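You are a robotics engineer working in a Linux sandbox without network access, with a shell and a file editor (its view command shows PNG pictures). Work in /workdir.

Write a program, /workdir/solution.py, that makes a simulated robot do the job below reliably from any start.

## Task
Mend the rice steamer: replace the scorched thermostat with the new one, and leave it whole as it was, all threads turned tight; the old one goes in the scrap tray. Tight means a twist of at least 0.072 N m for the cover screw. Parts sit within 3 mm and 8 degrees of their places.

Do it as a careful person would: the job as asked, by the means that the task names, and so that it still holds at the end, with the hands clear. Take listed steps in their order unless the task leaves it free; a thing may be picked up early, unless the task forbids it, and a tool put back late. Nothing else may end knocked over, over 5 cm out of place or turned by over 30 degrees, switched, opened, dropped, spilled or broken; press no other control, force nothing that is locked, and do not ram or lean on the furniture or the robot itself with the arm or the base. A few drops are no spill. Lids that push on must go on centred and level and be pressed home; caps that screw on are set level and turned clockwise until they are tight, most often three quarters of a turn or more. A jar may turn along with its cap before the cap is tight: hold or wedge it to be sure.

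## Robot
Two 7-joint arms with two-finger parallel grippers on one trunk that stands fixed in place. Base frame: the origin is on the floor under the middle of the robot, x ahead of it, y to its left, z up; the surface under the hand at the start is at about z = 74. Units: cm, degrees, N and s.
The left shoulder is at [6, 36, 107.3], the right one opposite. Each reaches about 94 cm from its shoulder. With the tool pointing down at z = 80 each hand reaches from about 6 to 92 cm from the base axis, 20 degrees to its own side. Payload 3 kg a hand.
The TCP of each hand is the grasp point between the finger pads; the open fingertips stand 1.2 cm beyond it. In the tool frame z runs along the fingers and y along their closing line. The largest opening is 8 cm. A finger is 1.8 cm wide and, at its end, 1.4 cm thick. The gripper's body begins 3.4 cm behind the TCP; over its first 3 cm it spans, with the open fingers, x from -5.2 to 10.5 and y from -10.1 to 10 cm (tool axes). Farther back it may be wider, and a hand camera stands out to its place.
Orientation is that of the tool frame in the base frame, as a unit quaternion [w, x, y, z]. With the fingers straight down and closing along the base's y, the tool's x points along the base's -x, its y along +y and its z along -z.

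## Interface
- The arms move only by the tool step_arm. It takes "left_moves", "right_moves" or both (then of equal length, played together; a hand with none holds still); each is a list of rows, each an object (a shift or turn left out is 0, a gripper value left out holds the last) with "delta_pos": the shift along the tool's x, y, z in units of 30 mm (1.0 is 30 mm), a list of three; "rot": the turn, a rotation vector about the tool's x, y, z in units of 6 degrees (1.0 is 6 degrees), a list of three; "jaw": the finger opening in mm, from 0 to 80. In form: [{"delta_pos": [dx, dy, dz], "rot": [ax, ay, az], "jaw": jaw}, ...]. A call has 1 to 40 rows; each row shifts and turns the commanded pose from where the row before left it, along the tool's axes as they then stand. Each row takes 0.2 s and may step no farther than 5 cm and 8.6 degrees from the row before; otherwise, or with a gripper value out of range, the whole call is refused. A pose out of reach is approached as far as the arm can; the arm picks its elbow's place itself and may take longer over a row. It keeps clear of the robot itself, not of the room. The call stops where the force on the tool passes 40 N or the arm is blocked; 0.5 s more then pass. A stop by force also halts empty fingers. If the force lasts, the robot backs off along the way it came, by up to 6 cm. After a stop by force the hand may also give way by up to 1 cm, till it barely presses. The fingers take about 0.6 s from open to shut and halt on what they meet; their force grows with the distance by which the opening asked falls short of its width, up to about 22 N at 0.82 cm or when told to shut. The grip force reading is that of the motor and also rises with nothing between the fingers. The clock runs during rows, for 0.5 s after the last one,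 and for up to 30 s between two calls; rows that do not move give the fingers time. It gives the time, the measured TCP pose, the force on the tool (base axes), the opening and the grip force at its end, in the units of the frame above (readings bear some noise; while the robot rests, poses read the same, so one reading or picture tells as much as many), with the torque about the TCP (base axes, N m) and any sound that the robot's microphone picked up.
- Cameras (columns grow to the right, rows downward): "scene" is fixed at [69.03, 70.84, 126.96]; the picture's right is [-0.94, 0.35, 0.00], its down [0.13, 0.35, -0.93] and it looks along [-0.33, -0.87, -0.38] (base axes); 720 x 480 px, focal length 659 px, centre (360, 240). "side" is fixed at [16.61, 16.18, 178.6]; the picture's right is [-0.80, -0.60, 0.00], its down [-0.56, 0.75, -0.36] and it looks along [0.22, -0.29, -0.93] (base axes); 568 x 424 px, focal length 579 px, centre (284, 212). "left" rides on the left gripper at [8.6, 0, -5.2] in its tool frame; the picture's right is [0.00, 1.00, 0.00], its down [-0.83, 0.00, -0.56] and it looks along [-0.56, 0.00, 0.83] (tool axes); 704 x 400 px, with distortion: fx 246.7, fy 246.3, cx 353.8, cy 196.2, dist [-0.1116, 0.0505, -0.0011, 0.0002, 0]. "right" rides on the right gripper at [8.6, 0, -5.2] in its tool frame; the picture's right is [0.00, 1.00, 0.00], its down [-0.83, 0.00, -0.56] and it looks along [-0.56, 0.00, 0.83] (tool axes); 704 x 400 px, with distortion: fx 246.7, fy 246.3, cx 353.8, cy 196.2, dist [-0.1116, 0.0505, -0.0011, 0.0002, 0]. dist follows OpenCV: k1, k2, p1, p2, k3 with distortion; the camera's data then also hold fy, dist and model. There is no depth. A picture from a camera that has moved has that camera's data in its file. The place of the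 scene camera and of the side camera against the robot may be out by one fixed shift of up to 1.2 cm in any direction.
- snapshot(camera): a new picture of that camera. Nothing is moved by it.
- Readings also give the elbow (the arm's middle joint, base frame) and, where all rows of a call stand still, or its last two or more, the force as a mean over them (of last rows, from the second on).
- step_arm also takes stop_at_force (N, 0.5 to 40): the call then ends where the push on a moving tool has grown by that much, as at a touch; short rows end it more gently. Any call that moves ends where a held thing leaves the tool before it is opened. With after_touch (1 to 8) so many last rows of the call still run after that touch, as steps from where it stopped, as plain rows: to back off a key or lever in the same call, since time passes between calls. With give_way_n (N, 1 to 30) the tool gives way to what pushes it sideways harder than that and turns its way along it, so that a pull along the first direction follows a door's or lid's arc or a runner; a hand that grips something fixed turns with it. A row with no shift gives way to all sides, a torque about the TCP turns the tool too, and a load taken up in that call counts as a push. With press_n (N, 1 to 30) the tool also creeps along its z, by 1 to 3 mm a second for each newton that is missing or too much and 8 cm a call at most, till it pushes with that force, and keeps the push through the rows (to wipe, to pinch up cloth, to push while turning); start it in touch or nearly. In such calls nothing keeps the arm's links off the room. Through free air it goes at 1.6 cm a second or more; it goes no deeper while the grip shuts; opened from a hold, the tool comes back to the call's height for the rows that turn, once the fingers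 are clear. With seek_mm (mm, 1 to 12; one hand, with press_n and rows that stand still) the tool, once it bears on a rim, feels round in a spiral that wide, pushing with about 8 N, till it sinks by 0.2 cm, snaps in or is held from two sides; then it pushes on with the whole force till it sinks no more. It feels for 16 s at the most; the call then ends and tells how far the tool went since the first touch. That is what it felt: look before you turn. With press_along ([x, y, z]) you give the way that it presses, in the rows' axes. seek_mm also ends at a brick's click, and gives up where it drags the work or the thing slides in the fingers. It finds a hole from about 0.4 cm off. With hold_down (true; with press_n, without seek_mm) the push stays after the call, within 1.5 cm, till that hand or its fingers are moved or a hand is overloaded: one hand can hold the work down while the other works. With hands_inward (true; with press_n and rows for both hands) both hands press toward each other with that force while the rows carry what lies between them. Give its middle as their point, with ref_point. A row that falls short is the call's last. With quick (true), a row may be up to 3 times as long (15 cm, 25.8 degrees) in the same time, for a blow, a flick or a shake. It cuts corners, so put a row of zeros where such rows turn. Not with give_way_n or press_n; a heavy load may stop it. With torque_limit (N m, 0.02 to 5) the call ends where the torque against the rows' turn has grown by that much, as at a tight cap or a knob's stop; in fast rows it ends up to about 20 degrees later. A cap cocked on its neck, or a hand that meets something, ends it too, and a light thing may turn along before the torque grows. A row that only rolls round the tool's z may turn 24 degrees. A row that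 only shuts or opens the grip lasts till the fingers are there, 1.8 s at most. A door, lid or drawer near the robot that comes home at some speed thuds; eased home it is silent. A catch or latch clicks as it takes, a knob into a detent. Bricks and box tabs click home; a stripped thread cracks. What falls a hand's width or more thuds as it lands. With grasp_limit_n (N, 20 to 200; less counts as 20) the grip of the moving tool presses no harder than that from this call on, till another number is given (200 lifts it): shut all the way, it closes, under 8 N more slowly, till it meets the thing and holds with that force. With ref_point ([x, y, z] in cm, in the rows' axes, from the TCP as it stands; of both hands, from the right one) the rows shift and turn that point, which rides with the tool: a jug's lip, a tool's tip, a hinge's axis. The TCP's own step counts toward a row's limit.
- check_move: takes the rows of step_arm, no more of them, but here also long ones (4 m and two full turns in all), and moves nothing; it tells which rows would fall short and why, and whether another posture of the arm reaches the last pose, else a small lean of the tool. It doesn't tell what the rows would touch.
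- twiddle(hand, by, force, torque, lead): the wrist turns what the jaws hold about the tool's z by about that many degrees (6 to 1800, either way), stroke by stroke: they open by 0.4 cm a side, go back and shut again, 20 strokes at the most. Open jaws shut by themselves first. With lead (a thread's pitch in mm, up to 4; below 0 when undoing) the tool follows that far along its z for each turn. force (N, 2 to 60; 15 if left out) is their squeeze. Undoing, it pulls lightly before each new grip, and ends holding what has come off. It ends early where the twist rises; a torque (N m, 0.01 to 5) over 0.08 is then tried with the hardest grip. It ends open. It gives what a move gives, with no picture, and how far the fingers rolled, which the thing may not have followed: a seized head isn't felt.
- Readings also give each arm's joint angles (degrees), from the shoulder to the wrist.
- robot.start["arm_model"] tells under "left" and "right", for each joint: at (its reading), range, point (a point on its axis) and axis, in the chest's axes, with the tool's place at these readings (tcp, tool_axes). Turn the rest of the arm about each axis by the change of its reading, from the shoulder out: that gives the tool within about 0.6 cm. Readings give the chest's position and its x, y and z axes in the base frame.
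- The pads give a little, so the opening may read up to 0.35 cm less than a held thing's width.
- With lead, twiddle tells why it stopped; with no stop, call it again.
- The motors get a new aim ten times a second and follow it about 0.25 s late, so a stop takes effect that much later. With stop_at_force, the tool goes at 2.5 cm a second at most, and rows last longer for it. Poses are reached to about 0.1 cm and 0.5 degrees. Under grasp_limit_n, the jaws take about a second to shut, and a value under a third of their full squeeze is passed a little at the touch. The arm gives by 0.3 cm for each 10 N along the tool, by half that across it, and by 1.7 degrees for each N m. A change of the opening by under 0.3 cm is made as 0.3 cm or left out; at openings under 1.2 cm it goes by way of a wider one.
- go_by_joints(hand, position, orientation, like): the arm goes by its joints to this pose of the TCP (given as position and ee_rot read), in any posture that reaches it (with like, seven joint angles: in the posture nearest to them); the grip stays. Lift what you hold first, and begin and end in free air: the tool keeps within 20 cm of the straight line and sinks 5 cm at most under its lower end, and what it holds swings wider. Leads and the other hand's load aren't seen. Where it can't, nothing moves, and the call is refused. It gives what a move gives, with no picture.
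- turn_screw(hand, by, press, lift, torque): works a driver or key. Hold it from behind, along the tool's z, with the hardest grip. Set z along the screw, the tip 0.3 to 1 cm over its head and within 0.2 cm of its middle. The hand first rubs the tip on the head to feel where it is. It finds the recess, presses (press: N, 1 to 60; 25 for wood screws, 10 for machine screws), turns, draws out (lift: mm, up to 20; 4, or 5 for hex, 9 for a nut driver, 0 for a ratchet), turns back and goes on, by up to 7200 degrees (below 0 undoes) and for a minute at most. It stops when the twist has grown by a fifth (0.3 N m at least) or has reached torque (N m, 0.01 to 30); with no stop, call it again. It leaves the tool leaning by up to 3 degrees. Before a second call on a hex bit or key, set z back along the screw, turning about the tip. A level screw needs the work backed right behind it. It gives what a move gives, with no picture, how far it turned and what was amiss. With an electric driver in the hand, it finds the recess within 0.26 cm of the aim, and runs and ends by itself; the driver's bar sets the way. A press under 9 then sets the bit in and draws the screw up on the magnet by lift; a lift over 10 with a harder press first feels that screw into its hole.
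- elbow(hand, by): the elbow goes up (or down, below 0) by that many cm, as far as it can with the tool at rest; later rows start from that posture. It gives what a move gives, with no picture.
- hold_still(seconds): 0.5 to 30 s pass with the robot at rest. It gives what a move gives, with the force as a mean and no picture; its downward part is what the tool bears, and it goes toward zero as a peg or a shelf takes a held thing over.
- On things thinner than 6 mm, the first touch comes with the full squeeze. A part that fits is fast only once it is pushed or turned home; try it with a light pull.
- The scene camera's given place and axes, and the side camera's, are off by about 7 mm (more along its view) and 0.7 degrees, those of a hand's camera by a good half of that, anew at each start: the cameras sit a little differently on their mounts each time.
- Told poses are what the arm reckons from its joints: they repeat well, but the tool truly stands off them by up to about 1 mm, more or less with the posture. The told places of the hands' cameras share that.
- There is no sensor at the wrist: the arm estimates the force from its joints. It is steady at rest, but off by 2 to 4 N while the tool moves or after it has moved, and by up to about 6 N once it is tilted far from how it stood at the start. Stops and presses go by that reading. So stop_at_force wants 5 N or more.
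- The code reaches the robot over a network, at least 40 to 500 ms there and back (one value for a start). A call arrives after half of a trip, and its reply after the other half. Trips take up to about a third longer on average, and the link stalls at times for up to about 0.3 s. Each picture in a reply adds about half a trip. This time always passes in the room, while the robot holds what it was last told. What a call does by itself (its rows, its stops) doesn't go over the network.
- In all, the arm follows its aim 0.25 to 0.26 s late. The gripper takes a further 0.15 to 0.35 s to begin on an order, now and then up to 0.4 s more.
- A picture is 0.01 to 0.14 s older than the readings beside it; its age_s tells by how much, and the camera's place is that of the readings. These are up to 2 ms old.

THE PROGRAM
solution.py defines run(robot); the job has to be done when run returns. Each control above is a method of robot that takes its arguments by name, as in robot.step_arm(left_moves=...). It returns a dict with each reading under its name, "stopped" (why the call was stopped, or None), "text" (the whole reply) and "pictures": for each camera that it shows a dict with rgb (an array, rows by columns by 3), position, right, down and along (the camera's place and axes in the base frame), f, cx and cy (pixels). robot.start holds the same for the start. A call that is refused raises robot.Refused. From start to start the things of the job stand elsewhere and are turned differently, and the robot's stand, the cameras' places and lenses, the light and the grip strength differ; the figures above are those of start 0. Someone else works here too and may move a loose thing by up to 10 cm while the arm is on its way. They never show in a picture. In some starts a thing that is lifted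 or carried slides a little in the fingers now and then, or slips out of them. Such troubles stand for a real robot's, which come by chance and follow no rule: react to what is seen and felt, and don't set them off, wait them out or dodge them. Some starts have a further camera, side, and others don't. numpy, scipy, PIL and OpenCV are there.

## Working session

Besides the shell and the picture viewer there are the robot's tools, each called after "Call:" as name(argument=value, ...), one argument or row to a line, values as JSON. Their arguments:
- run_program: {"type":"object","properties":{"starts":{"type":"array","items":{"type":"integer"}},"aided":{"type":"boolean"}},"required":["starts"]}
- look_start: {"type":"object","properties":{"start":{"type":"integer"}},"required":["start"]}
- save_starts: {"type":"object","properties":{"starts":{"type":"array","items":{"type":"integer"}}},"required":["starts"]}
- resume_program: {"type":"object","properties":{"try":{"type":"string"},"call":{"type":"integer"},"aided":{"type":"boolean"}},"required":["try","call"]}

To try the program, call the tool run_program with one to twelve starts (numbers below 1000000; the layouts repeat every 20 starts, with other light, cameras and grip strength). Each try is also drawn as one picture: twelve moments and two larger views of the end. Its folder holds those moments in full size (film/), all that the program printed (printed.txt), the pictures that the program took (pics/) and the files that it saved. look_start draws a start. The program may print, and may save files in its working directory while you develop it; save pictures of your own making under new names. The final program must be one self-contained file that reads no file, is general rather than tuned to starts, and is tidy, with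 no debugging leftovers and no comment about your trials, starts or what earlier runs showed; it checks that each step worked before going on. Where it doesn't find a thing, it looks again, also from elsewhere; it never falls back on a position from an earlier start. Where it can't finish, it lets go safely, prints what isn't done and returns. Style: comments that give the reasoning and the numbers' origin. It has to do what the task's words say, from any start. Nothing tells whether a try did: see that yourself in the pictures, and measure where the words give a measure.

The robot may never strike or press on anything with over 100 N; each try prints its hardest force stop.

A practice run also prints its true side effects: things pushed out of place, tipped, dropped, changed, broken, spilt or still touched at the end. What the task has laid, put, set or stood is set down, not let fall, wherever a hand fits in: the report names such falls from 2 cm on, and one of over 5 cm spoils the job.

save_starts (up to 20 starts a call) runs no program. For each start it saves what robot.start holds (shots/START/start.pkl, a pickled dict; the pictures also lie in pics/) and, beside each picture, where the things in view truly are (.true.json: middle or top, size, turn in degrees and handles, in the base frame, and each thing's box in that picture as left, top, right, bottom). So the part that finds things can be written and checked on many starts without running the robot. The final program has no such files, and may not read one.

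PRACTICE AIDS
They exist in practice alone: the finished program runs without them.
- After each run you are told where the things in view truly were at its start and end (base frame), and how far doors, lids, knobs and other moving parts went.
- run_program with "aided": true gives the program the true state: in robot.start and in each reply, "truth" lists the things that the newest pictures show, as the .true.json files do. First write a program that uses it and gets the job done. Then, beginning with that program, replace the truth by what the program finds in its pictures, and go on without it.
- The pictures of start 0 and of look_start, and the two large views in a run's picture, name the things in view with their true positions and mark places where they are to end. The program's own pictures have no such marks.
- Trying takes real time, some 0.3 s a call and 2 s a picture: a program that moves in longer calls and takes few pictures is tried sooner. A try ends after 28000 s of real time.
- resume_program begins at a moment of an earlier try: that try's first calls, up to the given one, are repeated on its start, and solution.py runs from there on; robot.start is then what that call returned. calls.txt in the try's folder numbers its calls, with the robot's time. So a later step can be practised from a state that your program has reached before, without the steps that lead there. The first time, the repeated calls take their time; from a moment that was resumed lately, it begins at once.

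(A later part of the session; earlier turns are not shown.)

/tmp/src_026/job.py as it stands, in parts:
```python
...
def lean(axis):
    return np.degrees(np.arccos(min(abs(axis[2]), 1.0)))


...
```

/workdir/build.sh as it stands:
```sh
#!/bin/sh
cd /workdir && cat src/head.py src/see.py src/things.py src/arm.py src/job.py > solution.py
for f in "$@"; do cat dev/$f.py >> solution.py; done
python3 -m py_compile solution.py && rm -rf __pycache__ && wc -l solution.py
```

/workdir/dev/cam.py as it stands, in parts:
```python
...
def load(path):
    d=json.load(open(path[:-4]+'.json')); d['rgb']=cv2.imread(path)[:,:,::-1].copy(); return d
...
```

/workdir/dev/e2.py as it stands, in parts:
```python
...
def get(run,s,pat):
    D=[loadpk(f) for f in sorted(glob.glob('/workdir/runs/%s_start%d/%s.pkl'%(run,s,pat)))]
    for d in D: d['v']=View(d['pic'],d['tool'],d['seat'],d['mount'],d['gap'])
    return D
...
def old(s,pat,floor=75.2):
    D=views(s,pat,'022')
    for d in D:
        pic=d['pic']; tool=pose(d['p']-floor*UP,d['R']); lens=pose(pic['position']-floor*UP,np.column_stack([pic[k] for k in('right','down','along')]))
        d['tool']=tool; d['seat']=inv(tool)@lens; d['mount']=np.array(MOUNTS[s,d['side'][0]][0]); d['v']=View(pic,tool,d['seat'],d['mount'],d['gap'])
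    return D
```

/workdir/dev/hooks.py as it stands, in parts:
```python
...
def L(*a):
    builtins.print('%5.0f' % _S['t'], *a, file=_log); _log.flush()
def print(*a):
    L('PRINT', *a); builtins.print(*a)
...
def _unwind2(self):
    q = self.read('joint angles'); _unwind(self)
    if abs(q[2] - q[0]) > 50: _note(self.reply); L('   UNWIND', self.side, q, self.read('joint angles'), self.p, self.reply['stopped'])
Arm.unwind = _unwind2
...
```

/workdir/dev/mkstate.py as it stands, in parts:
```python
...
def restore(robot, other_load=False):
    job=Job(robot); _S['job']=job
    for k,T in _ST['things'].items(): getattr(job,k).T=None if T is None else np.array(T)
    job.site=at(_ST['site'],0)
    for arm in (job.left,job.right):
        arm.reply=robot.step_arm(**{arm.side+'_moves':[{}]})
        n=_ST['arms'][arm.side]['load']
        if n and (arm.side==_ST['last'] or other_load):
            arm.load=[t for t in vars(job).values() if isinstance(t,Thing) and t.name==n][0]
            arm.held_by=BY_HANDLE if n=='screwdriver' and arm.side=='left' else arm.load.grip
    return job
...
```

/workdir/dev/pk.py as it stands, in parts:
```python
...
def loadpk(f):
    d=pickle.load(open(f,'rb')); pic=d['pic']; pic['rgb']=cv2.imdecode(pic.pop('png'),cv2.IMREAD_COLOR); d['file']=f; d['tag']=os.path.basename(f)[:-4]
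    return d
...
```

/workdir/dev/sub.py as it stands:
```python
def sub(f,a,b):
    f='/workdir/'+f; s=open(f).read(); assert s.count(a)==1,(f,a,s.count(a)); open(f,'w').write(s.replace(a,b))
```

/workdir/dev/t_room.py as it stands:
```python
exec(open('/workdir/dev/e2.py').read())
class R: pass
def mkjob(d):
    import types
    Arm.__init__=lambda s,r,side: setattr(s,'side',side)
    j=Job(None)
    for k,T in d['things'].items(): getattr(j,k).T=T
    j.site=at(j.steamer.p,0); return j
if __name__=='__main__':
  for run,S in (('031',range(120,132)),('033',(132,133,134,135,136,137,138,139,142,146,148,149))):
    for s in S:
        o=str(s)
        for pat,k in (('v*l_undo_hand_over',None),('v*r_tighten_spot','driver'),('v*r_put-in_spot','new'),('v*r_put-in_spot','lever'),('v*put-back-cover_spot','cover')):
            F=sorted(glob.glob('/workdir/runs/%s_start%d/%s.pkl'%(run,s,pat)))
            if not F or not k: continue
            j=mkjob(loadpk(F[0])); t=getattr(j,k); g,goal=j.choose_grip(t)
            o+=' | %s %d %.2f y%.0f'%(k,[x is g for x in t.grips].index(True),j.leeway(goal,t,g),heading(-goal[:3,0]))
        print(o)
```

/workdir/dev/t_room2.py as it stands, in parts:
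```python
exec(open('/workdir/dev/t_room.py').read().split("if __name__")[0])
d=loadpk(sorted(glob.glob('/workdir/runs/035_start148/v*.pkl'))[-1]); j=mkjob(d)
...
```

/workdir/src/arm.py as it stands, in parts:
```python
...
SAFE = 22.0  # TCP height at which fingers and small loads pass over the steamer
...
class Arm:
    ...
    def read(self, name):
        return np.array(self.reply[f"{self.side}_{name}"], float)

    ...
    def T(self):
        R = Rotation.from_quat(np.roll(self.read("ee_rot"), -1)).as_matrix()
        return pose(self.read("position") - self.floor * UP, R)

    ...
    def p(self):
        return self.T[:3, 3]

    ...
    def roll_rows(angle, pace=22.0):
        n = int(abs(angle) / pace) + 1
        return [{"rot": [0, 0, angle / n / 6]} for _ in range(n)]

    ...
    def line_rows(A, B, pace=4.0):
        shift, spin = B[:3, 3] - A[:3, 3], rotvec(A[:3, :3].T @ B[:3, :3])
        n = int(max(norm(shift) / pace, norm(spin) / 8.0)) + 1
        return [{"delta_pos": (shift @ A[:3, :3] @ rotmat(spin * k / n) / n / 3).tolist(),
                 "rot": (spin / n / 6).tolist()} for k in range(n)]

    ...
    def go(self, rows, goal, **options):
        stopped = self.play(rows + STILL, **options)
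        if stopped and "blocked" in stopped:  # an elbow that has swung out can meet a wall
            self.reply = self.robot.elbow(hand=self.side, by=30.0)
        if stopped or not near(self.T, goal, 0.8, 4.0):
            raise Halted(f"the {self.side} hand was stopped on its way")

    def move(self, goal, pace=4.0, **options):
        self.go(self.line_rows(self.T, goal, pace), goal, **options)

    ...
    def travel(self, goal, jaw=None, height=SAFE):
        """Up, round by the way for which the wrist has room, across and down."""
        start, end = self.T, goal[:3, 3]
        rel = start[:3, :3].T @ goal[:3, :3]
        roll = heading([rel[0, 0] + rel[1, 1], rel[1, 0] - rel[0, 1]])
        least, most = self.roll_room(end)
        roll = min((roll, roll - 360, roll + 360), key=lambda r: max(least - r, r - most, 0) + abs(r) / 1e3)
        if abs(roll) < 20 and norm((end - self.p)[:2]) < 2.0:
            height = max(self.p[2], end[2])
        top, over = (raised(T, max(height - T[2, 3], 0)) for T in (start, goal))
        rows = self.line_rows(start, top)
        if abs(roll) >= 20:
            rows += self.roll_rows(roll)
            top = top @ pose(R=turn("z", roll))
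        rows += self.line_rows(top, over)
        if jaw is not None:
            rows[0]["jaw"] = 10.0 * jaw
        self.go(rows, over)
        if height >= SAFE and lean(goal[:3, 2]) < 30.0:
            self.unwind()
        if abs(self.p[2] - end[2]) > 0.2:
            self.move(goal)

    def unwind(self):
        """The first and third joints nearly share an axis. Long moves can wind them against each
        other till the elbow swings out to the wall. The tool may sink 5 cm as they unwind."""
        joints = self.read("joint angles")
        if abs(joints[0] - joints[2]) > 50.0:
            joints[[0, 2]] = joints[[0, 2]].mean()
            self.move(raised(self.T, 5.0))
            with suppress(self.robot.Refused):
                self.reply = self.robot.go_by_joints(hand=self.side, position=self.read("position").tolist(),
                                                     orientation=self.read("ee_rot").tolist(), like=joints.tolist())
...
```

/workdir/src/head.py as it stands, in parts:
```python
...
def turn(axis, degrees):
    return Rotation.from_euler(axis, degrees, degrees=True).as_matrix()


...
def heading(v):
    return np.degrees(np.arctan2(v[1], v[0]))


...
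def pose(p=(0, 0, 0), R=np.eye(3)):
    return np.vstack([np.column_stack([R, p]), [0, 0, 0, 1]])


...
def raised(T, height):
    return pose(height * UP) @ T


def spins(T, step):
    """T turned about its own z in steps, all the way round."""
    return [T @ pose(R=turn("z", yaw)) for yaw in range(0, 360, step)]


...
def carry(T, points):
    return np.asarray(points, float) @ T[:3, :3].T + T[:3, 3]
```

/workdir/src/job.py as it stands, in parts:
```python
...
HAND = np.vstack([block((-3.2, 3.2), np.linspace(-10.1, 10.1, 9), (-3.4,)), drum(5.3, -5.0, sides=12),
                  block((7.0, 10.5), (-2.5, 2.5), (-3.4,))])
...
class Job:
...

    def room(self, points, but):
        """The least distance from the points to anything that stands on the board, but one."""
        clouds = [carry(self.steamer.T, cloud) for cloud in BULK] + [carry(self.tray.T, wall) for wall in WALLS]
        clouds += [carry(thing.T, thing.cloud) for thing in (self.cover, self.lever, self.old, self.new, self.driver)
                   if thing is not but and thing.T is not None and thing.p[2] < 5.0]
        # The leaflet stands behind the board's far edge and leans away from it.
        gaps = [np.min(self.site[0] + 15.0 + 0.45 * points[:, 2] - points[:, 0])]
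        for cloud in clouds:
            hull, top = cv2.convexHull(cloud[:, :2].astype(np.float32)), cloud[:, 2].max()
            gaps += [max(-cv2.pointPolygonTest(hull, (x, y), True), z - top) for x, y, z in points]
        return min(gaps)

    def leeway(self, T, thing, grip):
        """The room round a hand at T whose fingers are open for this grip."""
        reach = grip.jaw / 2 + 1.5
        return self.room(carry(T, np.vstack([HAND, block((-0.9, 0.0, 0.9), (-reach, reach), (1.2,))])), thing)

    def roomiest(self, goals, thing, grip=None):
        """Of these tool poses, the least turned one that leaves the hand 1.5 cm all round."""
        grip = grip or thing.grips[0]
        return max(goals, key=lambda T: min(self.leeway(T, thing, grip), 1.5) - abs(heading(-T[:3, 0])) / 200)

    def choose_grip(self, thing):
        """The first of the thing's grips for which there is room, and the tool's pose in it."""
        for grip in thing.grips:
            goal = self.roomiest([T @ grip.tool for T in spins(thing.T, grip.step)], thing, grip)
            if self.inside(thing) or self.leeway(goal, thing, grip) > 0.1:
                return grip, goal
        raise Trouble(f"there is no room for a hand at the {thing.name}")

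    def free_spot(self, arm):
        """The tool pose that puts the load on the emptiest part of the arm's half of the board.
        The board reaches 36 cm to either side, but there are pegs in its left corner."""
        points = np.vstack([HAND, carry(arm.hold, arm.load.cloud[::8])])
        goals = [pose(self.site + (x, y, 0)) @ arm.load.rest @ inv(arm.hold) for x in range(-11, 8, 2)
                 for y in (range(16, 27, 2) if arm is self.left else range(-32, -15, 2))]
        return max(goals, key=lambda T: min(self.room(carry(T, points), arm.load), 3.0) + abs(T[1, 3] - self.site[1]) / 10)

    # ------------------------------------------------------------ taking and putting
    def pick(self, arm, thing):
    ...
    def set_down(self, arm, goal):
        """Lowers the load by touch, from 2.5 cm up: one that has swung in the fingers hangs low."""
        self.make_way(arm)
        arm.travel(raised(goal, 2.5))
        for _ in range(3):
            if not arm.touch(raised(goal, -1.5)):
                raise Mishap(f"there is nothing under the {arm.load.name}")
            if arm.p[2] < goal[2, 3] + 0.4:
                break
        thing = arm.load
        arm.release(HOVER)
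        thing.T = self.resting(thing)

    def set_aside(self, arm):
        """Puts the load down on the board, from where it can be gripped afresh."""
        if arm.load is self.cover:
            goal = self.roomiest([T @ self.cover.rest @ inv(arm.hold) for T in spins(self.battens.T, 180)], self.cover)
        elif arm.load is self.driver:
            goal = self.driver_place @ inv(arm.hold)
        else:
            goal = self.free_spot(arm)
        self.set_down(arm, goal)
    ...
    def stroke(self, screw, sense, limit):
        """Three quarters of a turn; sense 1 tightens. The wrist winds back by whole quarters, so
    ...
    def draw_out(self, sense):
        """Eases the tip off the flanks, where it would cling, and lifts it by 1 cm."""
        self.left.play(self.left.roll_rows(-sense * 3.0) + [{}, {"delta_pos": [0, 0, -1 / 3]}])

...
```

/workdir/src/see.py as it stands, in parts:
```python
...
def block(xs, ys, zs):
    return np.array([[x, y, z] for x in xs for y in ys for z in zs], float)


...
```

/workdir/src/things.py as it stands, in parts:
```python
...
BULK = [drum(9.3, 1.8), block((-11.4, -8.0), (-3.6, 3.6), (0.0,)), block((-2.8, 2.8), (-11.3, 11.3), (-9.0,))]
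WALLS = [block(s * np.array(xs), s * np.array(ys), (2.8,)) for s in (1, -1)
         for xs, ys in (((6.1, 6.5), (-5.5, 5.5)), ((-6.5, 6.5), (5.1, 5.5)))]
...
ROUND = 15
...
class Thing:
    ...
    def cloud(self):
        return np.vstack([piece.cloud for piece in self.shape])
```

```bash
cd /workdir && awk '$1>=265 && $1<=313' runs/038_start146/log.txt | cut -c1-330 | sed -e 's/E\[[^]]*\]//; s/J\[[^]]*\]//; s/screw \[57.., 5.9, 89.9\] y-90.0 t0 ;//' | head -50; ls runs/038_start146 | grep -v pkl; tail -30 runs/038_start146/printed.txt | cut -c1-400
```

```text
  265     l undo/stroke n23 [57.79 21.09 22.77] y58.8 F [1.2 2.1 7. ] Tz -0.21 gap 3.1  J7 75.3   screw [57.8, 21.1, 90.3] y-23.0 t0 ;  screw [58.1, 20.9, 95.4] y-26.0 t83  
  265   DEPTH was 0.44 now 0.51
  266     l undo/draw_out n3 [57.66 21.05 23.33] y55.7 F [-0.4  1.4 -0.8] Tz -0.25 gap 3.1  J7 72.2     
  270     l undo/stroke n15 [57.7  21.1  23.33] y145.6 F [0.2 1.2 0. ] Tz -0.01 gap 3.1  J7 -197.2     
  270    LOOK v032_l_undo_set_tip drift 0.107
  270    FIT stroke/enter/set_tip [57.59 21.29 16.01] y90.7 l89.1 q 0.71 d [ 0.   -0.09  0.07] [-0.   -0.63 -0.91] 
  270    FIT stroke/enter/set_tip [57.76 13.49 14.9 ] y0.0 l0.0 q 0.84 d [-0.   -0.01  0.  ] [ 0.    0.   -0.01] 
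  272     l enter/set_tip/move n3 [57.74 20.97 23.39] y145.6 F [ 0.4  1.5 -1. ] Tz -0.18 gap 3.1  J7 -197.6     
  273     l set_tip/settle/move n3 [57.75 20.98 23.27] y145.6 F [ 0.1  0.8 -0.3] Tz -0.15 gap 3.1  J7 -197.5     
  275     l stroke/enter/set_tip n5 [57.74 21.02 22.76] y145.6 F [-0.5  3.4  6.4] Tz -0.11 gap 3.1  J7 -197.1   screw [57.8, 21.1, 90.3] y-25.0 t0 ;  screw [57.9, 21.4, 95.4] y58.0 t82  
  275   AIM tip [-0.05 -0.11  7.36] screw [57.76 21.09 14.9 ] shift [0. 0.] cover yaw 0.0
  275   ENTER was 0.51 now 0.50
  280     l undo/stroke n23 [57.69 21.13 22.79] y58.8 F [2.8 0.6 5.5] Tz -0.28 gap 3.1  J7 75.1   screw [57.8, 21.1, 90.3] y-112.0 t0 ;  screw [58.1, 21.0, 95.5] y-25.0 t82  
  280   DEPTH was 0.51 now 0.53
  282     l undo/draw_out n3 [57.63 21.15 23.43] y55.7 F [ 0.8  0.2 -1.3] Tz -0.35 gap 3.1  J7 71.7     
  285     l undo/stroke n15 [57.67 21.15 23.45] y145.6 F [0.6 0.7 0. ] Tz -0.31 gap 3.1  J7 -197.8     
  285    LOOK v033_l_undo_set_tip drift 0.109
  285    FIT stroke/enter/set_tip [57.57 21.3  16.08] y86.0 l89.6 q 0.69 d [ 0.   -0.08  0.08] [ 0.   -0.55 -0.84] 
  285    FIT stroke/enter/set_tip [57.76 13.51 14.9 ] y0.0 l0.0 q 0.85 d [0.   0.01 0.  ] [0.   0.   0.01] 
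  287     l enter/set_tip/move n3 [57.72 20.99 23.32] y145.7 F [ 0.4  1.  -0.8] Tz -0.27 gap 3.1  J7 -197.5     
  288     l set_tip/settle/move n3 [57.73 20.89 23.38] y145.7 F [ 0.7  1.7 -0.6] Tz -0.25 gap 3.1  J7 -197.0     
  290     l stroke/enter/set_tip n5 [57.8  20.97 22.89] y145.7 F [-1.8  1.9  7.3] Tz -0.14 gap 3.1  J7 -196.9   screw [57.8, 21.1, 90.3] y-128.0 t0 ;  screw [58.0, 21.3, 95.6] y62.0 t82  
  290   AIM tip [-0.06 -0.11  7.36] screw [57.76 21.11 14.9 ] shift [0. 0.] cover yaw 0.0
  290   ENTER was 0.53 now 0.63
  294     l undo/stroke n23 [57.93 21.02 22.75] y-125.9 F [0.7 0.5 0.8] Tz -0.04 gap 3.15  J7 -109.2   screw [57.8, 21.1, 90.3] y-128.0 t0 ;  screw [57.6, 21.3, 95.5] y134.0 t82 STOP in row 1 the torque grew by the amount asked; the commanded pose is now the me 
  294   DEPTH was 0.53 now 0.49
  295     l undo/draw_out n3 [57.91 21.09 23.72] y-129.0 F [-0.1  0.3 -0.8] Tz -0.27 gap 3.15  J7 -112.4     
  296     l undo/stroke n3 [57.91 21.06 23.75] y-129.0 F [ 0.   0.1 -0.6] Tz -0.27 gap 3.15  J7 -112.4     
  296    LOOK v034_l_undo_set_tip drift 0.105
  296    FIT stroke/enter/set_tip [57.67 21.04 16.41] y130.3 l89.0 q 0.76 d [ 0.   -0.08  0.1 ] [ 0.   -0.75 -1.35] 
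  296    FIT stroke/enter/set_tip [57.75 13.45 14.9 ] y0.0 l0.0 q 0.99 d [-0.01 -0.05  0.  ] [ 0.    0.   -0.03] 
  298     l enter/set_tip/move n3 [57.93 21.07 23.31] y-129.0 F [-0.1  0.4  1.5] Tz -0.15 gap 3.15  J7 -112.4     
  300     l set_tip/settle/move n3 [57.9  20.95 23.32] y-129.1 F [0.3 0.7 0.1] Tz -0.15 gap 3.15  J7 -112.1     
  301     l stroke/enter/set_tip n5 [57.9  20.97 22.86] y-129.1 F [-1.8  1.9  5.7] Tz -0.05 gap 3.15  J7 -112.0   screw [57.8, 21.1, 90.3] y-129.0 t0 ;  screw [57.6, 21.3, 95.6] y128.0 t82  
  301   AIM tip [-0.06 -0.13  7.36] screw [57.75 21.05 14.9 ] shift [0. 0.] cover yaw 0.0
  301   ENTER was 0.49 now 0.60
  303     l undo/stroke n20 [57.93 20.93 22.73] y-112.8 F [-0.4  1.1  1.3] Tz -0.19 gap 3.19  J7 -95.5   screw [57.8, 21.1, 90.3] y-127.0 t0 ;  screw [57.6, 21.2, 95.5] y131.0 t82 STOP in row 6 the torque grew by the amount asked; the commanded pose is now the me 
  303   DEPTH was 0.49 now 0.47
  304     l undo/draw_out n3 [57.89 20.94 23.62] y-115.4 F [-0.2  0.7 -1.2] Tz -0.18 gap 3.19  J7 -98.3     
  307     l undo/stroke n7 [57.95 20.95 23.75] y154.3 F [0.3 1.1 0.8] Tz -0.3 gap 3.19  J7 -188.6     
  307    LOOK v035_l_undo_set_tip drift 0.115
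  307    FIT stroke/enter/set_tip [57.8  21.2  16.42] y62.5 l88.3 q 0.72 d [ 0.   -0.01  0.1 ] [-0.   -1.41 -1.16] 
  307    FIT stroke/enter/set_tip [57.76 13.5  14.9 ] y0.0 l0.0 q 0.82 d [0.01 0.05 0.  ] [0.   0.   0.04] 
  308     l enter/set_tip/move n3 [57.82 20.98 23.19] y154.3 F [0.8 0.4 0.2] Tz -0.14 gap 3.19  J7 -188.5     
  310     l set_tip/settle/move n3 [57.81 20.88 23.32] y154.3 F [-0.2  0.6 -0.1] Tz -0.25 gap 3.19  J7 -189.0     
  312     l stroke/enter/set_tip n5 [57.78 20.96 22.87] y154.3 F [-0.7  3.7  5.8] Tz -0.09 gap 3.19  J7 -188.6   screw [57.8, 21.1, 90.3] y-127.0 t0 ;  screw [58.0, 21.3, 95.6] y42.0 t82  
  312   AIM tip [-0.13 -0.14  7.36] screw [57.76 21.1  14.9 ] shift [0. 0.] cover yaw 0.0
  312   ENTER was 0.47 now 0.61
  313     l undo/stroke n23 [57.72 20.99 22.73] y165.8 F [ 1.3 -0.2  0.2] Tz -0.2 gap 3.34  J7 -177.6   screw [57.8, 21.1, 90.3] y-126.0 t0 ;  screw [57.9, 21.4, 95.5] y45.0 t82 STOP in row 5 the torque grew by the amount asked; the commanded pose is now the me 
  313   DEPTH was 0.47 now 0.47
calls.txt
film
film.png
log.txt
pics
printed.txt
solution.py
Trying again: the screwdriver or the cover has shifted.
Trying again: the screwdriver or the cover has shifted.
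Trying again: the screwdriver slipped out of the fingers.
Trying again: the left hand was stopped on its way.
Stopped: the screwdriver cannot be found. Not done: undo the first screw; undo the second screw; lay the screwdriver down; take off the cover; take out the lever; take out the spring; put the old thermostat in the tray; seat the new thermostat; put back the spring; put back the lever; put back the cover; tighten the first screw; tighten the second screw; put back the screwdriver.
```

```bash
cd /workdir && sed -i 's/else arm.load.grip$/else arm.load.grips[0]/' dev/mkstate.py && grep -n "grips\[0\]" dev/mkstate.py; head -3 runs/038_start146/calls.txt | cut -c1-200; grep -n -E " 29[0-9]\.[0-9]" runs/038_start146/calls.txt | cut -c1-160; cat dev/sub.py
```

```text
31:            arm.held_by=BY_HANDLE if n=='screwdriver' and arm.side=='left' else arm.load.grips[0]
1 2.3 s step_arm
2 4.4 s step_arm
3 4.6 s snapshot
143:143 290.3 s step_arm
144:144 293.7 s step_arm
145:145 295.1 s step_arm
146:146 296.4 s step_arm
147:147 296.6 s snapshot
148:148 298.2 s step_arm
149:149 299.6 s step_arm
def sub(f,a,b):
    f='/workdir/'+f; s=open(f).read(); assert s.count(a)==1,(f,a,s.count(a)); open(f,'w').write(s.replace(a,b))
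```

```bash
cd /workdir && cp -r src src_038 && python3 - <<'E'
exec(open('/workdir/dev/sub.py').read())
sub('src/arm.py','''        if stopped and "blocked" in stopped:  # an elbow that has swung out can meet a wall
            self.reply = self.robot.elbow(hand=self.side, by=30.0)
        if stopped or''','''        if stopped and "blocked" in stopped:
            self.unwind()
        if stopped or''')
sub('src/arm.py','''        if abs(roll) < 20 and norm((end - self.p)[:2]) < 2.0:
            height = max(self.p[2], end[2])
        top, over = (raised(T, max(height - T[2, 3], 0)) for T in (start, goal))
        rows = self.line_rows(start, top)
        if abs(roll) >= 20:
            rows += self.roll_rows(roll)
            top = top @ pose(R=turn("z", roll))
        rows += self.line_rows(top, over)
        if jaw is not None:
            rows[0]["jaw"] = 10.0 * jaw
        self.go(rows, over)
        if height >= SAFE and lean(goal[:3, 2]) < 30.0:
            self.unwind()
        if abs(self.p[2] - end[2]) > 0.2:
            self.move(goal)

    def unwind(self):
        """The first and third joints nearly share an axis. Long moves can wind them against each
        other till the elbow swings out to the wall. The tool may sink 5 cm as they unwind."""
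        joints = self.read("joint angles")
        if abs(joints[0] - joints[2]) > 50.0:
            joints[[0, 2]] = joints[[0, 2]].mean()
            self.move(raised(self.T, 5.0))
            with suppress(self.robot.Refused):
''','''        far = abs(roll) >= 20 or norm((end - self.p)[:2]) > 2.0
        height = height if far else max(self.p[2], end[2])
        top, over = (raised(T, max(height - T[2, 3], 0)) for T in (start, goal))
        rows = self.line_rows(start, top)
        if jaw is not None:
            rows[0]["jaw"] = 10.0 * jaw
        if far:
            self.go(rows + self.roll_rows(roll), top @ pose(R=turn("z", roll)))
            self.unwind()
            self.move(over)
            if lean(goal[:3, 2]) < 30.0:  # leaning further, it is close to the other hand
                self.unwind()
        else:
            self.go(rows + self.line_rows(top, over), over)
        if abs(self.p[2] - end[2]) > 0.2:
            self.move(goal)

    def unwind(self):
        """Moves and rolls wind the first and third joints, which nearly share an axis, against
        each other, till the elbow swings out to a wall. This undoes it with the tool at rest."""
        _, tilt, swing = self.read("joint angles")[:3]
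        if abs(tilt * np.sin(np.radians(swing))) > 8.0:  # the upper arm's lean to the side
            self.reply = self.robot.elbow(hand=self.side, by=30.0)
        joints = self.read("joint angles")
        if abs(joints[2]) > 30.0:
            joints[:3] = joints[0] + joints[2], joints[1] * np.cos(np.radians(joints[2])), 0.0
            with suppress(self.robot.Refused):
''')
sub('src/job.py','''        clouds = [carry(self.steamer.T, cloud) for cloud in BULK] + [carry(self.tray.T, wall) for wall in WALLS]
''','''        in_tray = np.all(np.abs(carry(inv(self.tray.T), but.p)[:2]) < (5.0, 4.0))
        clouds = [carry(self.tray.T, cloud) for cloud in (WALLS if in_tray else [self.tray.cloud])]
        clouds += [carry(self.steamer.T, cloud) for cloud in BULK]
''')
sub('dev/hooks.py','''    if abs(q[2] - q[0]) > 50: _note''','''    if norm(q - self.read('joint angles')) > 0.5: _note''')
E
grep -n "roll_rows" src/arm.py
```

```text
57:    def roll_rows(angle, pace=22.0):
108:            self.go(rows + self.roll_rows(roll), top @ pose(R=turn("z", roll)))
```

```bash
cd /workdir && python3 - <<'E'
exec(open('/workdir/dev/sub.py').read())
sub('src/job.py','''    def room(self, points, but):
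        """The least distance from the points to anything that stands on the board, but one."""
        in_tray = np.all(np.abs(carry(inv(self.tray.T), but.p)[:2]) < (5.0, 4.0))
        clouds = [carry(self.tray.T, cloud) for cloud in (WALLS if in_tray else [self.tray.cloud])]
        clouds += [carry(self.steamer.T, cloud) for cloud in BULK]
''','''    def room(self, points, but, tray):
        """The least distance from the points to anything that stands on the board, but one.
        Fingers need only miss the tray's walls; a load must miss all of it."""
        clouds = [carry(self.steamer.T, cloud) for cloud in BULK] + [carry(self.tray.T, cloud) for cloud in tray]
''')
sub('src/job.py','''        reach = grip.jaw / 2 + 1.5
        return self.room(carry(T, np.vstack([HAND, block((-0.9, 0.0, 0.9), (-reach, reach), (1.2,))])), thing)
''','''        tips = block((-0.9, 0.0, 0.9), np.outer((-1, 1), grip.jaw / 2 + np.linspace(0, 1.5, 4)).flat, (1.2,))
        return self.room(carry(T, np.vstack([HAND, tips])), thing, WALLS)
''')
sub('src/job.py','''        return max(goals, key=lambda T: min(self.room(carry(T, points), arm.load), 3.0) + abs(T[1, 3] - self.site[1]) / 10)
''','''        return max(goals, key=lambda T: min(self.room(carry(T, points), arm.load, [self.tray.cloud]), 3.0)
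                   + abs(T[1, 3] - self.site[1]) / 10)
''')
E
sed -i 's/(-1, 1), grip.jaw \/ 2 + np.linspace(0, 1.5, 4)).flat/(-1, 1), grip.jaw \/ 2 + np.linspace(0, 1.5, 4)).ravel()/' src/job.py; ./build.sh hooks; cat dev/e2.py | head -30
cat > dev/t_room3.py <<'E'
exec(open('/workdir/dev/t_room.py').read().split("if __name__")[0])
for run,S in (('038',(148,150,151,152,153,154,155,156,157,158,159)),('031',range(120,132))):
  for s in S:
    F=sorted(glob.glob('/workdir/runs/%s_start%d/v*r_take-out-lever_spot.pkl'%(run,s)))
    d=loadpk(F[0]); j=mkjob(d); a=j.right; a.load=j.lever; g,goal=j.choose_grip(j.lever); a.hold=inv(goal)@j.lever.T
    T=j.free_spot(a); L=T@a.hold; o='%d S%s lever %s tray %s new %s'%(s,j.site[:2].round(),(L[:2,3]-j.site[:2]).round(1),(j.tray.p-j.site)[:2].round(1),(j.new.p-j.site)[:2].round(1))
    j.lever.T=L
    for k in ('lever','new','driver'):
        t=getattr(j,k); g,goal=j.choose_grip(t); o+=' | %s g%d %.2f y%.0f'%(k,[x is g for x in t.grips].index(True),j.leeway(goal,t,g),heading(-goal[:3,0]))
    g,goal=j.choose_grip(j.old); hold=inv(goal)@j.old.T
    G=j.roomiest([T @ inv(hold) for T in spins(j.tray.T @ j.old.rest, ROUND)], j.old); o+=' | scrap y%.0f %.2f'%(heading(-G[:3,0]),j.leeway(G,j.old,g))
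    print(o)
E
python3 dev/t_room3.py
```

```text
1284 solution.py
import sys; sys.path.insert(0,'/workdir/dev')
from pk import *
for f in ('head','see','things','arm','job'): exec(open('/workdir/src/%s.py'%f).read())
np.set_printoptions(precision=2,suppress=True,linewidth=200)
def get(run,s,pat):
    D=[loadpk(f) for f in sorted(glob.glob('/workdir/runs/%s_start%d/%s.pkl'%(run,s,pat)))]
    for d in D: d['v']=View(d['pic'],d['tool'],d['seat'],d['mount'],d['gap'])
    return D
def draw(v,thing,T,scale=2,crop=None,reach=2.5,mask=False,centre=None):
    im=cv2.resize(np.clip(v.rgb,0,255).astype(np.uint8),None,fx=scale,fy=scale,interpolation=cv2.INTER_CUBIC)
    if mask:
        m=cv2.resize(v.clear,None,fx=scale,fy=scale,interpolation=cv2.INTER_NEAREST); im[m==0]=im[m==0]*[1,0.6,1]
    P=np.zeros((0,2))
    if thing is not None:
        pts,n,uv,trust,w=v.edges(thing,T,reach); P=v.pixels(carry(T,pts)) if len(pts) else P
        for a,b,t in zip(P,uv,trust):
            ok=t>0.5 and np.linalg.norm(a-b)<1
            q=np.round((a+0.5)*scale-0.5).astype(int); cv2.circle(im,tuple(map(int,q)),1 if scale>2 else 0,(0,255,255) if ok else (255,0,255),-1)
    if crop:
        c=(v.pixels(centre) if centre is not None else v.pixels(T[:3,3]) if not len(P) else (P.min(0)+P.max(0))/2)*scale; w,h=crop
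        im=cv2.getRectSubPix(im,(int(w*scale),int(h*scale)),(float(round(c[0])),float(round(c[1]))))
    return im
def top(v,c,half,cell,grid=1):
    g,im,ok=v.from_above(np.array(c,float),half,cell); im=np.clip(im,0,255).astype(np.uint8)[::-1].copy(); n=im.shape[0]
    if grid:
        for x in np.arange(-int(half/grid)*grid,half,grid):
            for y in np.arange(-int(half/grid)*grid,half,grid):
                cv2.circle(im,(int(round((x+half)/cell)),n-1-int(round((y+half)/cell))),2 if abs(x)<1e-6 or abs(y)<1e-6 else 1,(0,255,255),-1)
    return im
import pickle
148 S[53. 13.] lever [  7. -32.] tray [-10.2 -25.4] new [  6.1 -19.3] | lever g0 1.72 y-0 | new g0 1.09 y-15 | driver g0 1.14 y90 | scrap y0 2.20
150 S[48.  8.] lever [  3. -32.] tray [-10.  -25.4] new [  4.3 -17.1] | lever g0 2.15 y0 | new g0 1.78 y90 | driver g0 1.15 y89 | scrap y0 2.20
151 S[53.  3.] lever [  3. -32.] tray [-10.  -25.3] new [  5.8 -16.6] | lever g0 2.15 y-0 | new g0 1.68 y90 | driver g0 1.14 y89 | scrap y0 2.20
152 S[58.  3.] lever [  3. -32.] tray [-10.2 -25.3] new [  8.1 -19. ] | lever g0 1.70 y-0 | new g0 2.05 y-15 | driver g0 1.14 y90 | scrap y-0 2.20
153 S[58.  8.] lever [  5. -32.] tray [-10.1 -25.4] new [  5.1 -21.4] | lever g0 1.07 y-0 | new g0 1.75 y-15 | driver g0 1.14 y90 | scrap y-0 2.20
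154 S[58.  8.] lever [ -7. -32.] tray [ -4.5 -24. ] new [  8.1 -19.3] | lever g1 1.34 y90 | new g0 2.30 y-15 | driver g0 1.10 y89 | scrap y-42 1.71
155 S[53.  4.] lever [  7. -32.] tray [-10.1 -25.3] new [  5.8 -19.1] | lever g0 1.68 y-0 | new g0 1.68 y90 | driver g0 0.88 y89 | scrap y0 2.20
156 S[53.  8.] lever [  3. -32.] tray [-10.1 -25.4] new [ 10.3 -17.4] | lever g0 2.15 y-0 | new g0 0.98 y-15 | driver g0 1.13 y89 | scrap y-0 2.20
157 S[53.  8.] lever [  1. -32.] tray [-10.2 -25.6] new [  3.2 -21.4] | lever g0 1.05 y0 | new g0 2.35 y-30 | driver g0 1.14 y89 | scrap y-0 2.20
158 S[58.  8.] lever [  3. -32.] tray [-10.  -25.5] new [  9.7 -20.5] | lever g0 2.07 y0 | new g0 2.98 y-0 | driver g0 1.14 y89 | scrap y-0 2.20
159 S[48. 13.] lever [  7. -32.] tray [-10.1 -25.3] new [  7.8 -19.6] | lever g0 1.31 y-0 | new g0 2.30 y-15 | driver g0 0.88 y90 | scrap y-0 2.20
120 S[48.  8.] lever [  7. -32.] tray [-10.  -25.4] new [  7.4 -19.9] | lever g0 1.37 y-0 | new g0 2.30 y-15 | driver g0 1.02 y89 | scrap y0 2.20
121 S[58.  8.] lever [  3. -32.] tray [-10.1 -25.4] new [  3.2 -16.5] | lever g0 2.15 y-0 | new g0 1.78 y90 | driver g0 1.15 y89 | scrap y-0 2.20
122 S[48. 13.] lever [  3. -32.] tray [-10.2 -25.4] new [  9.2 -18.6] | lever g0 2.15 y-0 | new g0 2.19 y-15 | driver g0 1.14 y89 | scrap y0 2.20
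123 S[58.  3.] lever [  3. -32.] tray [-10.1 -25.4] new [  8.2 -18.3] | lever g0 2.15 y-0 | new g0 1.66 y-15 | driver g0 1.13 y90 | scrap y0 2.20
124 S[57. 14.] lever [  3. -32.] tray [ -9.4 -25.7] new [ 11.9 -20.7] | lever g0 2.15 y-0 | new g0 1.11 y-0 | driver g0 1.14 y89 | scrap y-0 2.20
125 S[53.  8.] lever [  7. -32.] tray [-10.  -25.4] new [  6.3 -20.4] | lever g0 1.25 y-0 | new g0 2.10 y-15 | driver g0 0.97 y89 | scrap y-0 2.20
126 S[58. 13.] lever [  3. -32.] tray [-10.1 -25.4] new [ 11.6 -20. ] | lever g0 2.15 y-0 | new g0 1.45 y-0 | driver g0 1.04 y89 | scrap y-0 2.20
127 S[58. 14.] lever [  7. -32.] tray [ -4.7 -24.4] new [ 10.9 -17. ] | lever g0 2.15 y-0 | new g0 1.05 y-0 | driver g0 1.10 y90 | scrap y7 2.10
128 S[53. 13.] lever [  7. -32.] tray [-10.2 -25.4] new [  6.1 -19.4] | lever g0 1.63 y0 | new g0 1.21 y-15 | driver g0 1.15 y90 | scrap y0 2.20
129 S[48. 14.] lever [  3. -32.] tray [-10.  -25.4] new [ 10.9 -18.5] | lever g0 2.15 y-0 | new g0 2.09 y-0 | driver g0 1.14 y89 | scrap y-0 2.20
130 S[48.  8.] lever [  3. -32.] tray [-10.1 -25.4] new [  4.3 -17.1] | lever g0 2.15 y-0 | new g0 1.78 y90 | driver g0 1.09 y89 | scrap y-0 2.20
131 S[53.  3.] lever [  3. -32.] tray [-10.  -25.4] new [  5.9 -16.6] | lever g0 2.15 y-0 | new g0 1.65 y90 | driver g0 1.14 y89 | scrap y-0 2.20
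```

```bash
cd /workdir && cat > dev/t_room4.py <<'E'
exec(open('/workdir/dev/t_room.py').read().split("if __name__")[0])
F=sorted(glob.glob('/workdir/runs/038_start154/v*r_take-out-lever_spot.pkl'))
d=loadpk(F[0]); j=mkjob(d); a=j.right; a.load=j.lever; g,goal=j.choose_grip(j.lever); a.hold=inv(goal)@j.lever.T
print(heading(j.tray.T[:3,0]), [ (t['name'],t.get('centre'),t.get('yaw')) for t in d['truth'] if 'tray' in t['name']])
points = np.vstack([HAND, carry(a.hold, a.load.cloud[::8])])
for y in range(-32,-15,2):
    print(y,np.array([j.room(carry(pose(j.site + (x, y, 0)) @ a.load.rest @ inv(a.hold),points),a.load,[j.tray.cloud]) for x in range(-11,10,2)]))
print(j.lever.cloud[::8])
E
python3 dev/t_room4.py
```

```text
2.649624889833482 [('scrap tray', [53.3, -15.5, 76.6], -177.0)]
-32 [1.89 1.99 2.08 1.8  1.87 1.96 2.05 1.39 1.05 1.31 1.29]
-30 [-0.1  -0.01  0.08 -0.19 -0.13 -0.04  0.05  0.14  0.24  0.75  1.05]
-28 [-2.1  -2.01 -1.92 -1.91 -2.13 -2.04 -1.95 -1.85 -1.76  0.07  1.05]
-26 [-2.8  -2.8  -2.8  -2.8  -2.8  -2.8  -2.8  -2.8  -1.88  0.12  1.05]
-24 [-2.8  -2.8  -2.8  -2.8  -2.8  -2.8  -2.8  -2.8  -1.79  0.21  1.05]
-22 [-2.8  -2.8  -2.8  -2.8  -2.8  -2.8  -2.8  -2.8  -1.69  0.3   1.05]
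-20 [-1.94 -2.03 -2.13 -2.18 -1.91 -2.01 -2.1  -2.19 -1.6   0.19 -0.28]
-18 [ 0.06 -0.04 -0.43 -1.14 -1.4  -1.14 -1.03 -1.37 -1.22 -0.6  -0.2 ]
-16 [ 0.65 -0.88 -2.15 -3.05 -3.39 -3.05 -2.92 -3.37 -3.18 -2.38 -1.15]
[[-3.91 -0.5   0.  ]
 [-4.71 -0.5   0.  ]
 [-3.91 -0.5   0.23]
 [-4.71 -0.5   0.23]
 [-3.91  0.5   0.  ]
 [-4.71  0.5   0.  ]
 [-3.91  0.5   0.23]
 [-4.71  0.5   0.23]
 [ 4.71 -0.5   0.  ]
 [ 3.91 -0.5   0.  ]
 [ 4.71 -0.5   0.23]
 [ 3.91 -0.5   0.23]
 [ 4.71  0.5   0.  ]
 [ 3.91  0.5   0.  ]
 [ 4.71  0.5   0.23]
 [ 3.91  0.5   0.23]
 [-2.25 -0.27  0.2 ]
 [-3.42  0.    0.1 ]
 [-3.55  0.23  0.1 ]
 [-3.81  0.23  0.1 ]
 [-3.94  0.    0.1 ]
 [-3.81 -0.23  0.1 ]
 [-3.55 -0.23  0.1 ]
 [ 3.56  0.    0.1 ]
 [ 3.43  0.23  0.1 ]
 [ 3.17  0.23  0.1 ]
 [ 3.04  0.    0.1 ]
 [ 3.17 -0.23  0.1 ]
 [ 3.43 -0.23  0.1 ]]
```

```bash
cd /workdir && python3 - <<'E'
exec(open('/workdir/dev/sub.py').read())
sub('src/job.py','''        points = np.vstack([HAND, carry(arm.hold, arm.load.cloud[::8])])
        goals = [pose(self.site + (x, y, 0)) @ arm.load.rest @ inv(arm.hold) for x in range(-11, 8, 2)
                 for y in (range(16, 27, 2) if arm is self.left else range(-32, -15, 2))]
        return max(goals, key=lambda T: min(self.room(carry(T, points), arm.load, [self.tray.cloud]), 3.0)
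                   + abs(T[1, 3] - self.site[1]) / 10)
''','''        thing = arm.load

        def merit(T):
            room = min(self.room(carry(T, thing.cloud[::6]), thing, [self.tray.cloud]),
                       self.leeway(T @ inv(arm.hold), thing, arm.held_by),
                       self.leeway(T @ thing.grips[0].tool, thing, thing.grips[0]), 3.0)
            return room + abs(T[1, 3] - self.site[1]) / 10

        ys = range(16, 27, 2) if arm is self.left else range(-32, -15, 2)
        spots = [pose(self.site + (x, y, 0)) @ thing.rest for x in range(-11, 8, 2) for y in ys]
        return max(spots, key=merit) @ inv(arm.hold)
''')
sub('dev/t_room3.py','a.hold=inv(goal)@j.lever.T','a.hold=inv(goal)@j.lever.T; a.held_by=g')
E
time python3 dev/t_room3.py | cut -c1-150
```

```text
148 S[53. 13.] lever [  7. -32.] tray [-10.2 -25.4] new [  6.1 -19.3] | lever g0 1.72 y-0 | new g0 1.09 y-15 | driver g0 1.14 y90 | scrap y0 2.20
150 S[48.  8.] lever [  3. -32.] tray [-10.  -25.4] new [  4.3 -17.1] | lever g0 2.15 y0 | new g0 1.78 y90 | driver g0 1.15 y89 | scrap y0 2.20
151 S[53.  3.] lever [  3. -32.] tray [-10.  -25.3] new [  5.8 -16.6] | lever g0 2.15 y-0 | new g0 1.68 y90 | driver g0 1.14 y89 | scrap y0 2.20
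152 S[58.  3.] lever [  3. -32.] tray [-10.2 -25.3] new [  8.1 -19. ] | lever g0 1.70 y-0 | new g0 2.05 y-15 | driver g0 1.14 y90 | scrap y-0 2.20
153 S[58.  8.] lever [  5. -32.] tray [-10.1 -25.4] new [  5.1 -21.4] | lever g0 1.07 y-0 | new g0 1.75 y-15 | driver g0 1.14 y90 | scrap y-0 2.20
154 S[58.  8.] lever [  7. -32.] tray [ -4.5 -24. ] new [  8.1 -19.3] | lever g0 1.31 y-0 | new g0 2.30 y-15 | driver g0 1.10 y89 | scrap y-42 1.71
155 S[53.  4.] lever [  7. -32.] tray [-10.1 -25.3] new [  5.8 -19.1] | lever g0 1.68 y-0 | new g0 1.68 y90 | driver g0 0.88 y89 | scrap y0 2.20
156 S[53.  8.] lever [  3. -32.] tray [-10.1 -25.4] new [ 10.3 -17.4] | lever g0 2.15 y-0 | new g0 0.98 y-15 | driver g0 1.13 y89 | scrap y-0 2.20
157 S[53.  8.] lever [  1. -32.] tray [-10.2 -25.6] new [  3.2 -21.4] | lever g0 1.05 y0 | new g0 2.35 y-30 | driver g0 1.14 y89 | scrap y-0 2.20
158 S[58.  8.] lever [  3. -32.] tray [-10.  -25.5] new [  9.7 -20.5] | lever g0 2.07 y0 | new g0 2.98 y-0 | driver g0 1.14 y89 | scrap y-0 2.20
159 S[48. 13.] lever [  7. -32.] tray [-10.1 -25.3] new [  7.8 -19.6] | lever g0 1.31 y-0 | new g0 2.30 y-15 | driver g0 0.88 y90 | scrap y-0 2.20
120 S[48.  8.] lever [  7. -32.] tray [-10.  -25.4] new [  7.4 -19.9] | lever g0 1.37 y-0 | new g0 2.30 y-15 | driver g0 1.02 y89 | scrap y0 2.20
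121 S[58.  8.] lever [  3. -32.] tray [-10.1 -25.4] new [  3.2 -16.5] | lever g0 2.15 y-0 | new g0 1.78 y90 | driver g0 1.15 y89 | scrap y-0 2.20
122 S[48. 13.] lever [  3. -32.] tray [-10.2 -25.4] new [  9.2 -18.6] | lever g0 2.15 y-0 | new g0 2.19 y-15 | driver g0 1.14 y89 | scrap y0 2.20
123 S[58.  3.] lever [  3. -32.] tray [-10.1 -25.4] new [  8.2 -18.3] | lever g0 2.15 y-0 | new g0 1.66 y-15 | driver g0 1.13 y90 | scrap y0 2.20
124 S[57. 14.] lever [  3. -32.] tray [ -9.4 -25.7] new [ 11.9 -20.7] | lever g0 2.15 y-0 | new g0 1.11 y-0 | driver g0 1.14 y89 | scrap y-0 2.20
125 S[53.  8.] lever [  7. -32.] tray [-10.  -25.4] new [  6.3 -20.4] | lever g0 1.25 y-0 | new g0 2.10 y-15 | driver g0 0.97 y89 | scrap y-0 2.20
126 S[58. 13.] lever [  3. -32.] tray [-10.1 -25.4] new [ 11.6 -20. ] | lever g0 2.15 y-0 | new g0 1.45 y-0 | driver g0 1.04 y89 | scrap y-0 2.20
127 S[58. 14.] lever [  7. -32.] tray [ -4.7 -24.4] new [ 10.9 -17. ] | lever g0 2.15 y-0 | new g0 1.05 y-0 | driver g0 1.10 y90 | scrap y7 2.10
128 S[53. 13.] lever [  7. -32.] tray [-10.2 -25.4] new [  6.1 -19.4] | lever g0 1.63 y0 | new g0 1.21 y-15 | driver g0 1.15 y90 | scrap y0 2.20
129 S[48. 14.] lever [  3. -32.] tray [-10.  -25.4] new [ 10.9 -18.5] | lever g0 2.15 y-0 | new g0 2.09 y-0 | driver g0 1.14 y89 | scrap y-0 2.20
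130 S[48.  8.] lever [  3. -32.] tray [-10.1 -25.4] new [  4.3 -17.1] | lever g0 2.15 y-0 | new g0 1.78 y90 | driver g0 1.09 y89 | scrap y-0 2.20
131 S[53.  3.] lever [  3. -32.] tray [-10.  -25.4] new [  5.9 -16.6] | lever g0 2.15 y-0 | new g0 1.65 y90 | driver g0 1.14 y89 | scrap y-0 2.20
real	0m8.958s
user	0m9.021s
sys	0m0.049s
```

```bash
cd /workdir && python3 dev/mkstate.py 038 146 v033 && cat > dev/x7.py <<'E'

def run(robot):
    job = restore(robot); l, r = job.left, job.right
    s = job.screws[0]; s.level = 0.5
    try:
        for sense in (1, -1, -1, 1, -1, -1):
            L('TRY', sense)
            job.stroke(s, sense, 0.4); job.draw_out(sense)
    except Exception:
        L(traceback.format_exc()); builtins.print(traceback.format_exc()[-900:])
    L('END')
E
./build.sh hooks st x7
```

```text
1323 solution.py
```

Call:
resume_program(
  try="038_start146",
  call=145,
  aided=true,
)

```text
start 146: the program ran to its end; ended at 384 s after 44 calls; force stops 0; side effects: rc driver is still touched; picture: runs/039_start146/film.png
truly, at the start (base frame, cm): new thermostat middle [69.5, -6.5, 77.1], turned -108.0 degrees; rice steamer bottom cover middle [57.8, 13.5, 90.7], turned -90.0 degrees; cover screw middle [57.8, 21.1, 89.9], turned -90.0 degrees; cover screw middle [57.8, 5.9, 89.9], turned -90.0 degrees; scrap top [47.8, -12.0, 75.6], turned -90.0 degrees; upturned rice steamer middle [56.7, 13.5, 82.9], turned -90.0 degrees; scrap tray middle [47.8, -12.0, 76.6], turned -90.0 degrees; rice steamer job board middle [54.8, 13.5, 75.1], turned -90.0 degrees; stubby screwdriver middle [41.8, 5.0, 76.8], turned -90.0 degrees
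truly, at the end (base frame, cm): new thermostat middle [69.5, -6.5, 77.1], turned -108.0 degrees; rice steamer bottom cover middle [57.8, 13.5, 90.7], turned -90.0 degrees; cover screw middle [57.8, 21.1, 90.3], turned -9.0 degrees; cover screw middle [57.8, 5.9, 89.9], turned -90.0 degrees; scrap top [47.8, -12.0, 75.6], turned -90.0 degrees; stubby screwdriver middle [58.1, 21.1, 96.1], turned -17.0 degrees; upturned rice steamer middle [56.8, 13.5, 82.9], turned -90.0 degrees; rice steamer job board middle [54.8, 13.5, 75.1], turned -90.0 degrees; scrap tray middle [47.8, -12.0, 76.6], turned -90.0 degrees; rice steamer leaflet middle [89.0, -15.5, 87.3], turned -99.0 degrees
```

```bash
cd /workdir && grep -E "TRY|stroke n2|set_tip n5|ENTER|DEPTH|Error" runs/039_start146/log.txt | cut -c1-300 | sed -e 's/E\[[^]]*\]//; s/J\[[^]]*\]//; s/screw \[57.., 5.9, 89.9\] y-90.0 t0 ;//'
```

```text
    0 TRY 1
  305     l stroke/enter/set_tip n5 [57.59 21.21 22.77] y50.9 F [2.4 1.2 3.2] Tz 0.04 gap 3.15  J7 66.8   screw [57.8, 21.1, 90.3] y-130.0 t0 ;  screw [57.9, 20.9, 95.5] y-47.0 t81  
  305   ENTER was 0.50 now 0.51
  310     l stroke n23 [57.7  21.01 22.71] y147.4 F [0.3 0.1 5.4] Tz -0.08 gap 3.15  J7 -195.3   screw [57.8, 21.1, 90.3] y-33.0 t0 ;  screw [57.9, 21.3, 95.4] y43.0 t82  
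  310   DEPTH was 0.50 now 0.45
  312 TRY -1
  318     l stroke/enter/set_tip n5 [57.73 21.   22.69] y150.0 F [-0.3  0.7  5.8] Tz 0.1 gap 3.15  J7 -192.8   screw [57.8, 21.1, 90.3] y-31.0 t0 ;  screw [58.0, 21.3, 95.4] y46.0 t82  
  318   ENTER was 0.45 now 0.43
  325     l stroke n23 [57.78 21.2  22.73] y-2.5 F [0.7 0.8 0.7] Tz -0.24 gap 3.15  J7 14.0   screw [57.8, 21.1, 90.3] y178.0 t0 ;  screw [57.8, 20.8, 95.4] y-103.0 t82 STOP in row 2 the torque grew by the amount asked; the commanded pose i
  325   DEPTH was 0.45 now 0.47
  326 TRY -1
  334     l stroke/enter/set_tip n5 [57.84 20.98 22.76] y174.6 F [0.3 0.5 5.2] Tz -0.04 gap 3.15  J7 -168.5   screw [57.8, 21.1, 90.3] y175.0 t0 ;  screw [57.9, 21.4, 95.4] y76.0 t82  
  334   ENTER was 0.47 now 0.50
  340     l stroke n23 [57.68 21.16 22.75] y87.7 F [1.5 1.2 6.3] Tz -0.29 gap 3.15  J7 103.2   screw [57.8, 21.1, 90.3] y87.0 t0 ;  screw [58.1, 21.1, 95.5] y-16.0 t82  
  340   DEPTH was 0.47 now 0.49
  342 TRY 1
  348     l stroke/enter/set_tip n5 [57.57 21.04 22.74] y84.7 F [-1.1  1.   6.5] Tz -0.1 gap 3.15  J7 101.1   screw [57.8, 21.1, 90.3] y81.0 t0 ;  screw [58.0, 21.0, 95.5] y-15.0 t82  
  348   ENTER was 0.49 now 0.48
  353     l stroke n23 [57.75 20.91 22.69] y171.9 F [0. 2. 5.] Tz -0.17 gap 3.15  J7 -170.4   screw [57.8, 21.1, 90.3] y169.0 t0 ;  screw [57.8, 21.3, 95.4] y68.0 t82  
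  353   DEPTH was 0.49 now 0.43
  355 TRY -1
  361     l stroke/enter/set_tip n5 [57.83 20.92 22.66] y174.7 F [-1.7  2.3  4.9] Tz -0.08 gap 3.15  J7 -167.5   screw [57.8, 21.1, 90.3] y172.0 t0 ;  screw [57.9, 21.3, 95.4] y75.0 t82  
  361   ENTER was 0.43 now 0.40
  367     l stroke n23 [57.79 21.06 22.76] y87.6 F [-1.7  2.2  6.5] Tz -0.16 gap 3.15  J7 103.9   screw [57.9, 21.1, 90.3] y81.0 t0 ;  screw [58.2, 21.0, 95.5] y-13.0 t83  
  367   DEPTH was 0.43 now 0.50
  369 TRY -1
  377     l stroke/enter/set_tip n5 [57.83 20.97 22.76] y174.7 F [-1.5  0.8  5.8] Tz -0.07 gap 3.15  J7 -168.0   screw [57.9, 21.1, 90.3] y80.0 t0 ;  screw [57.9, 21.4, 95.5] y71.0 t82  
  377   ENTER was 0.50 now 0.50
  383     l stroke n23 [57.67 21.12 22.75] y87.7 F [-0.4 -0.3  6.1] Tz -0.11 gap 3.15  J7 103.6   screw [57.9, 21.1, 90.3] y-7.0 t0 ;  screw [58.1, 21.1, 95.5] y-15.0 t82  
  383   DEPTH was 0.50 now 0.49
```

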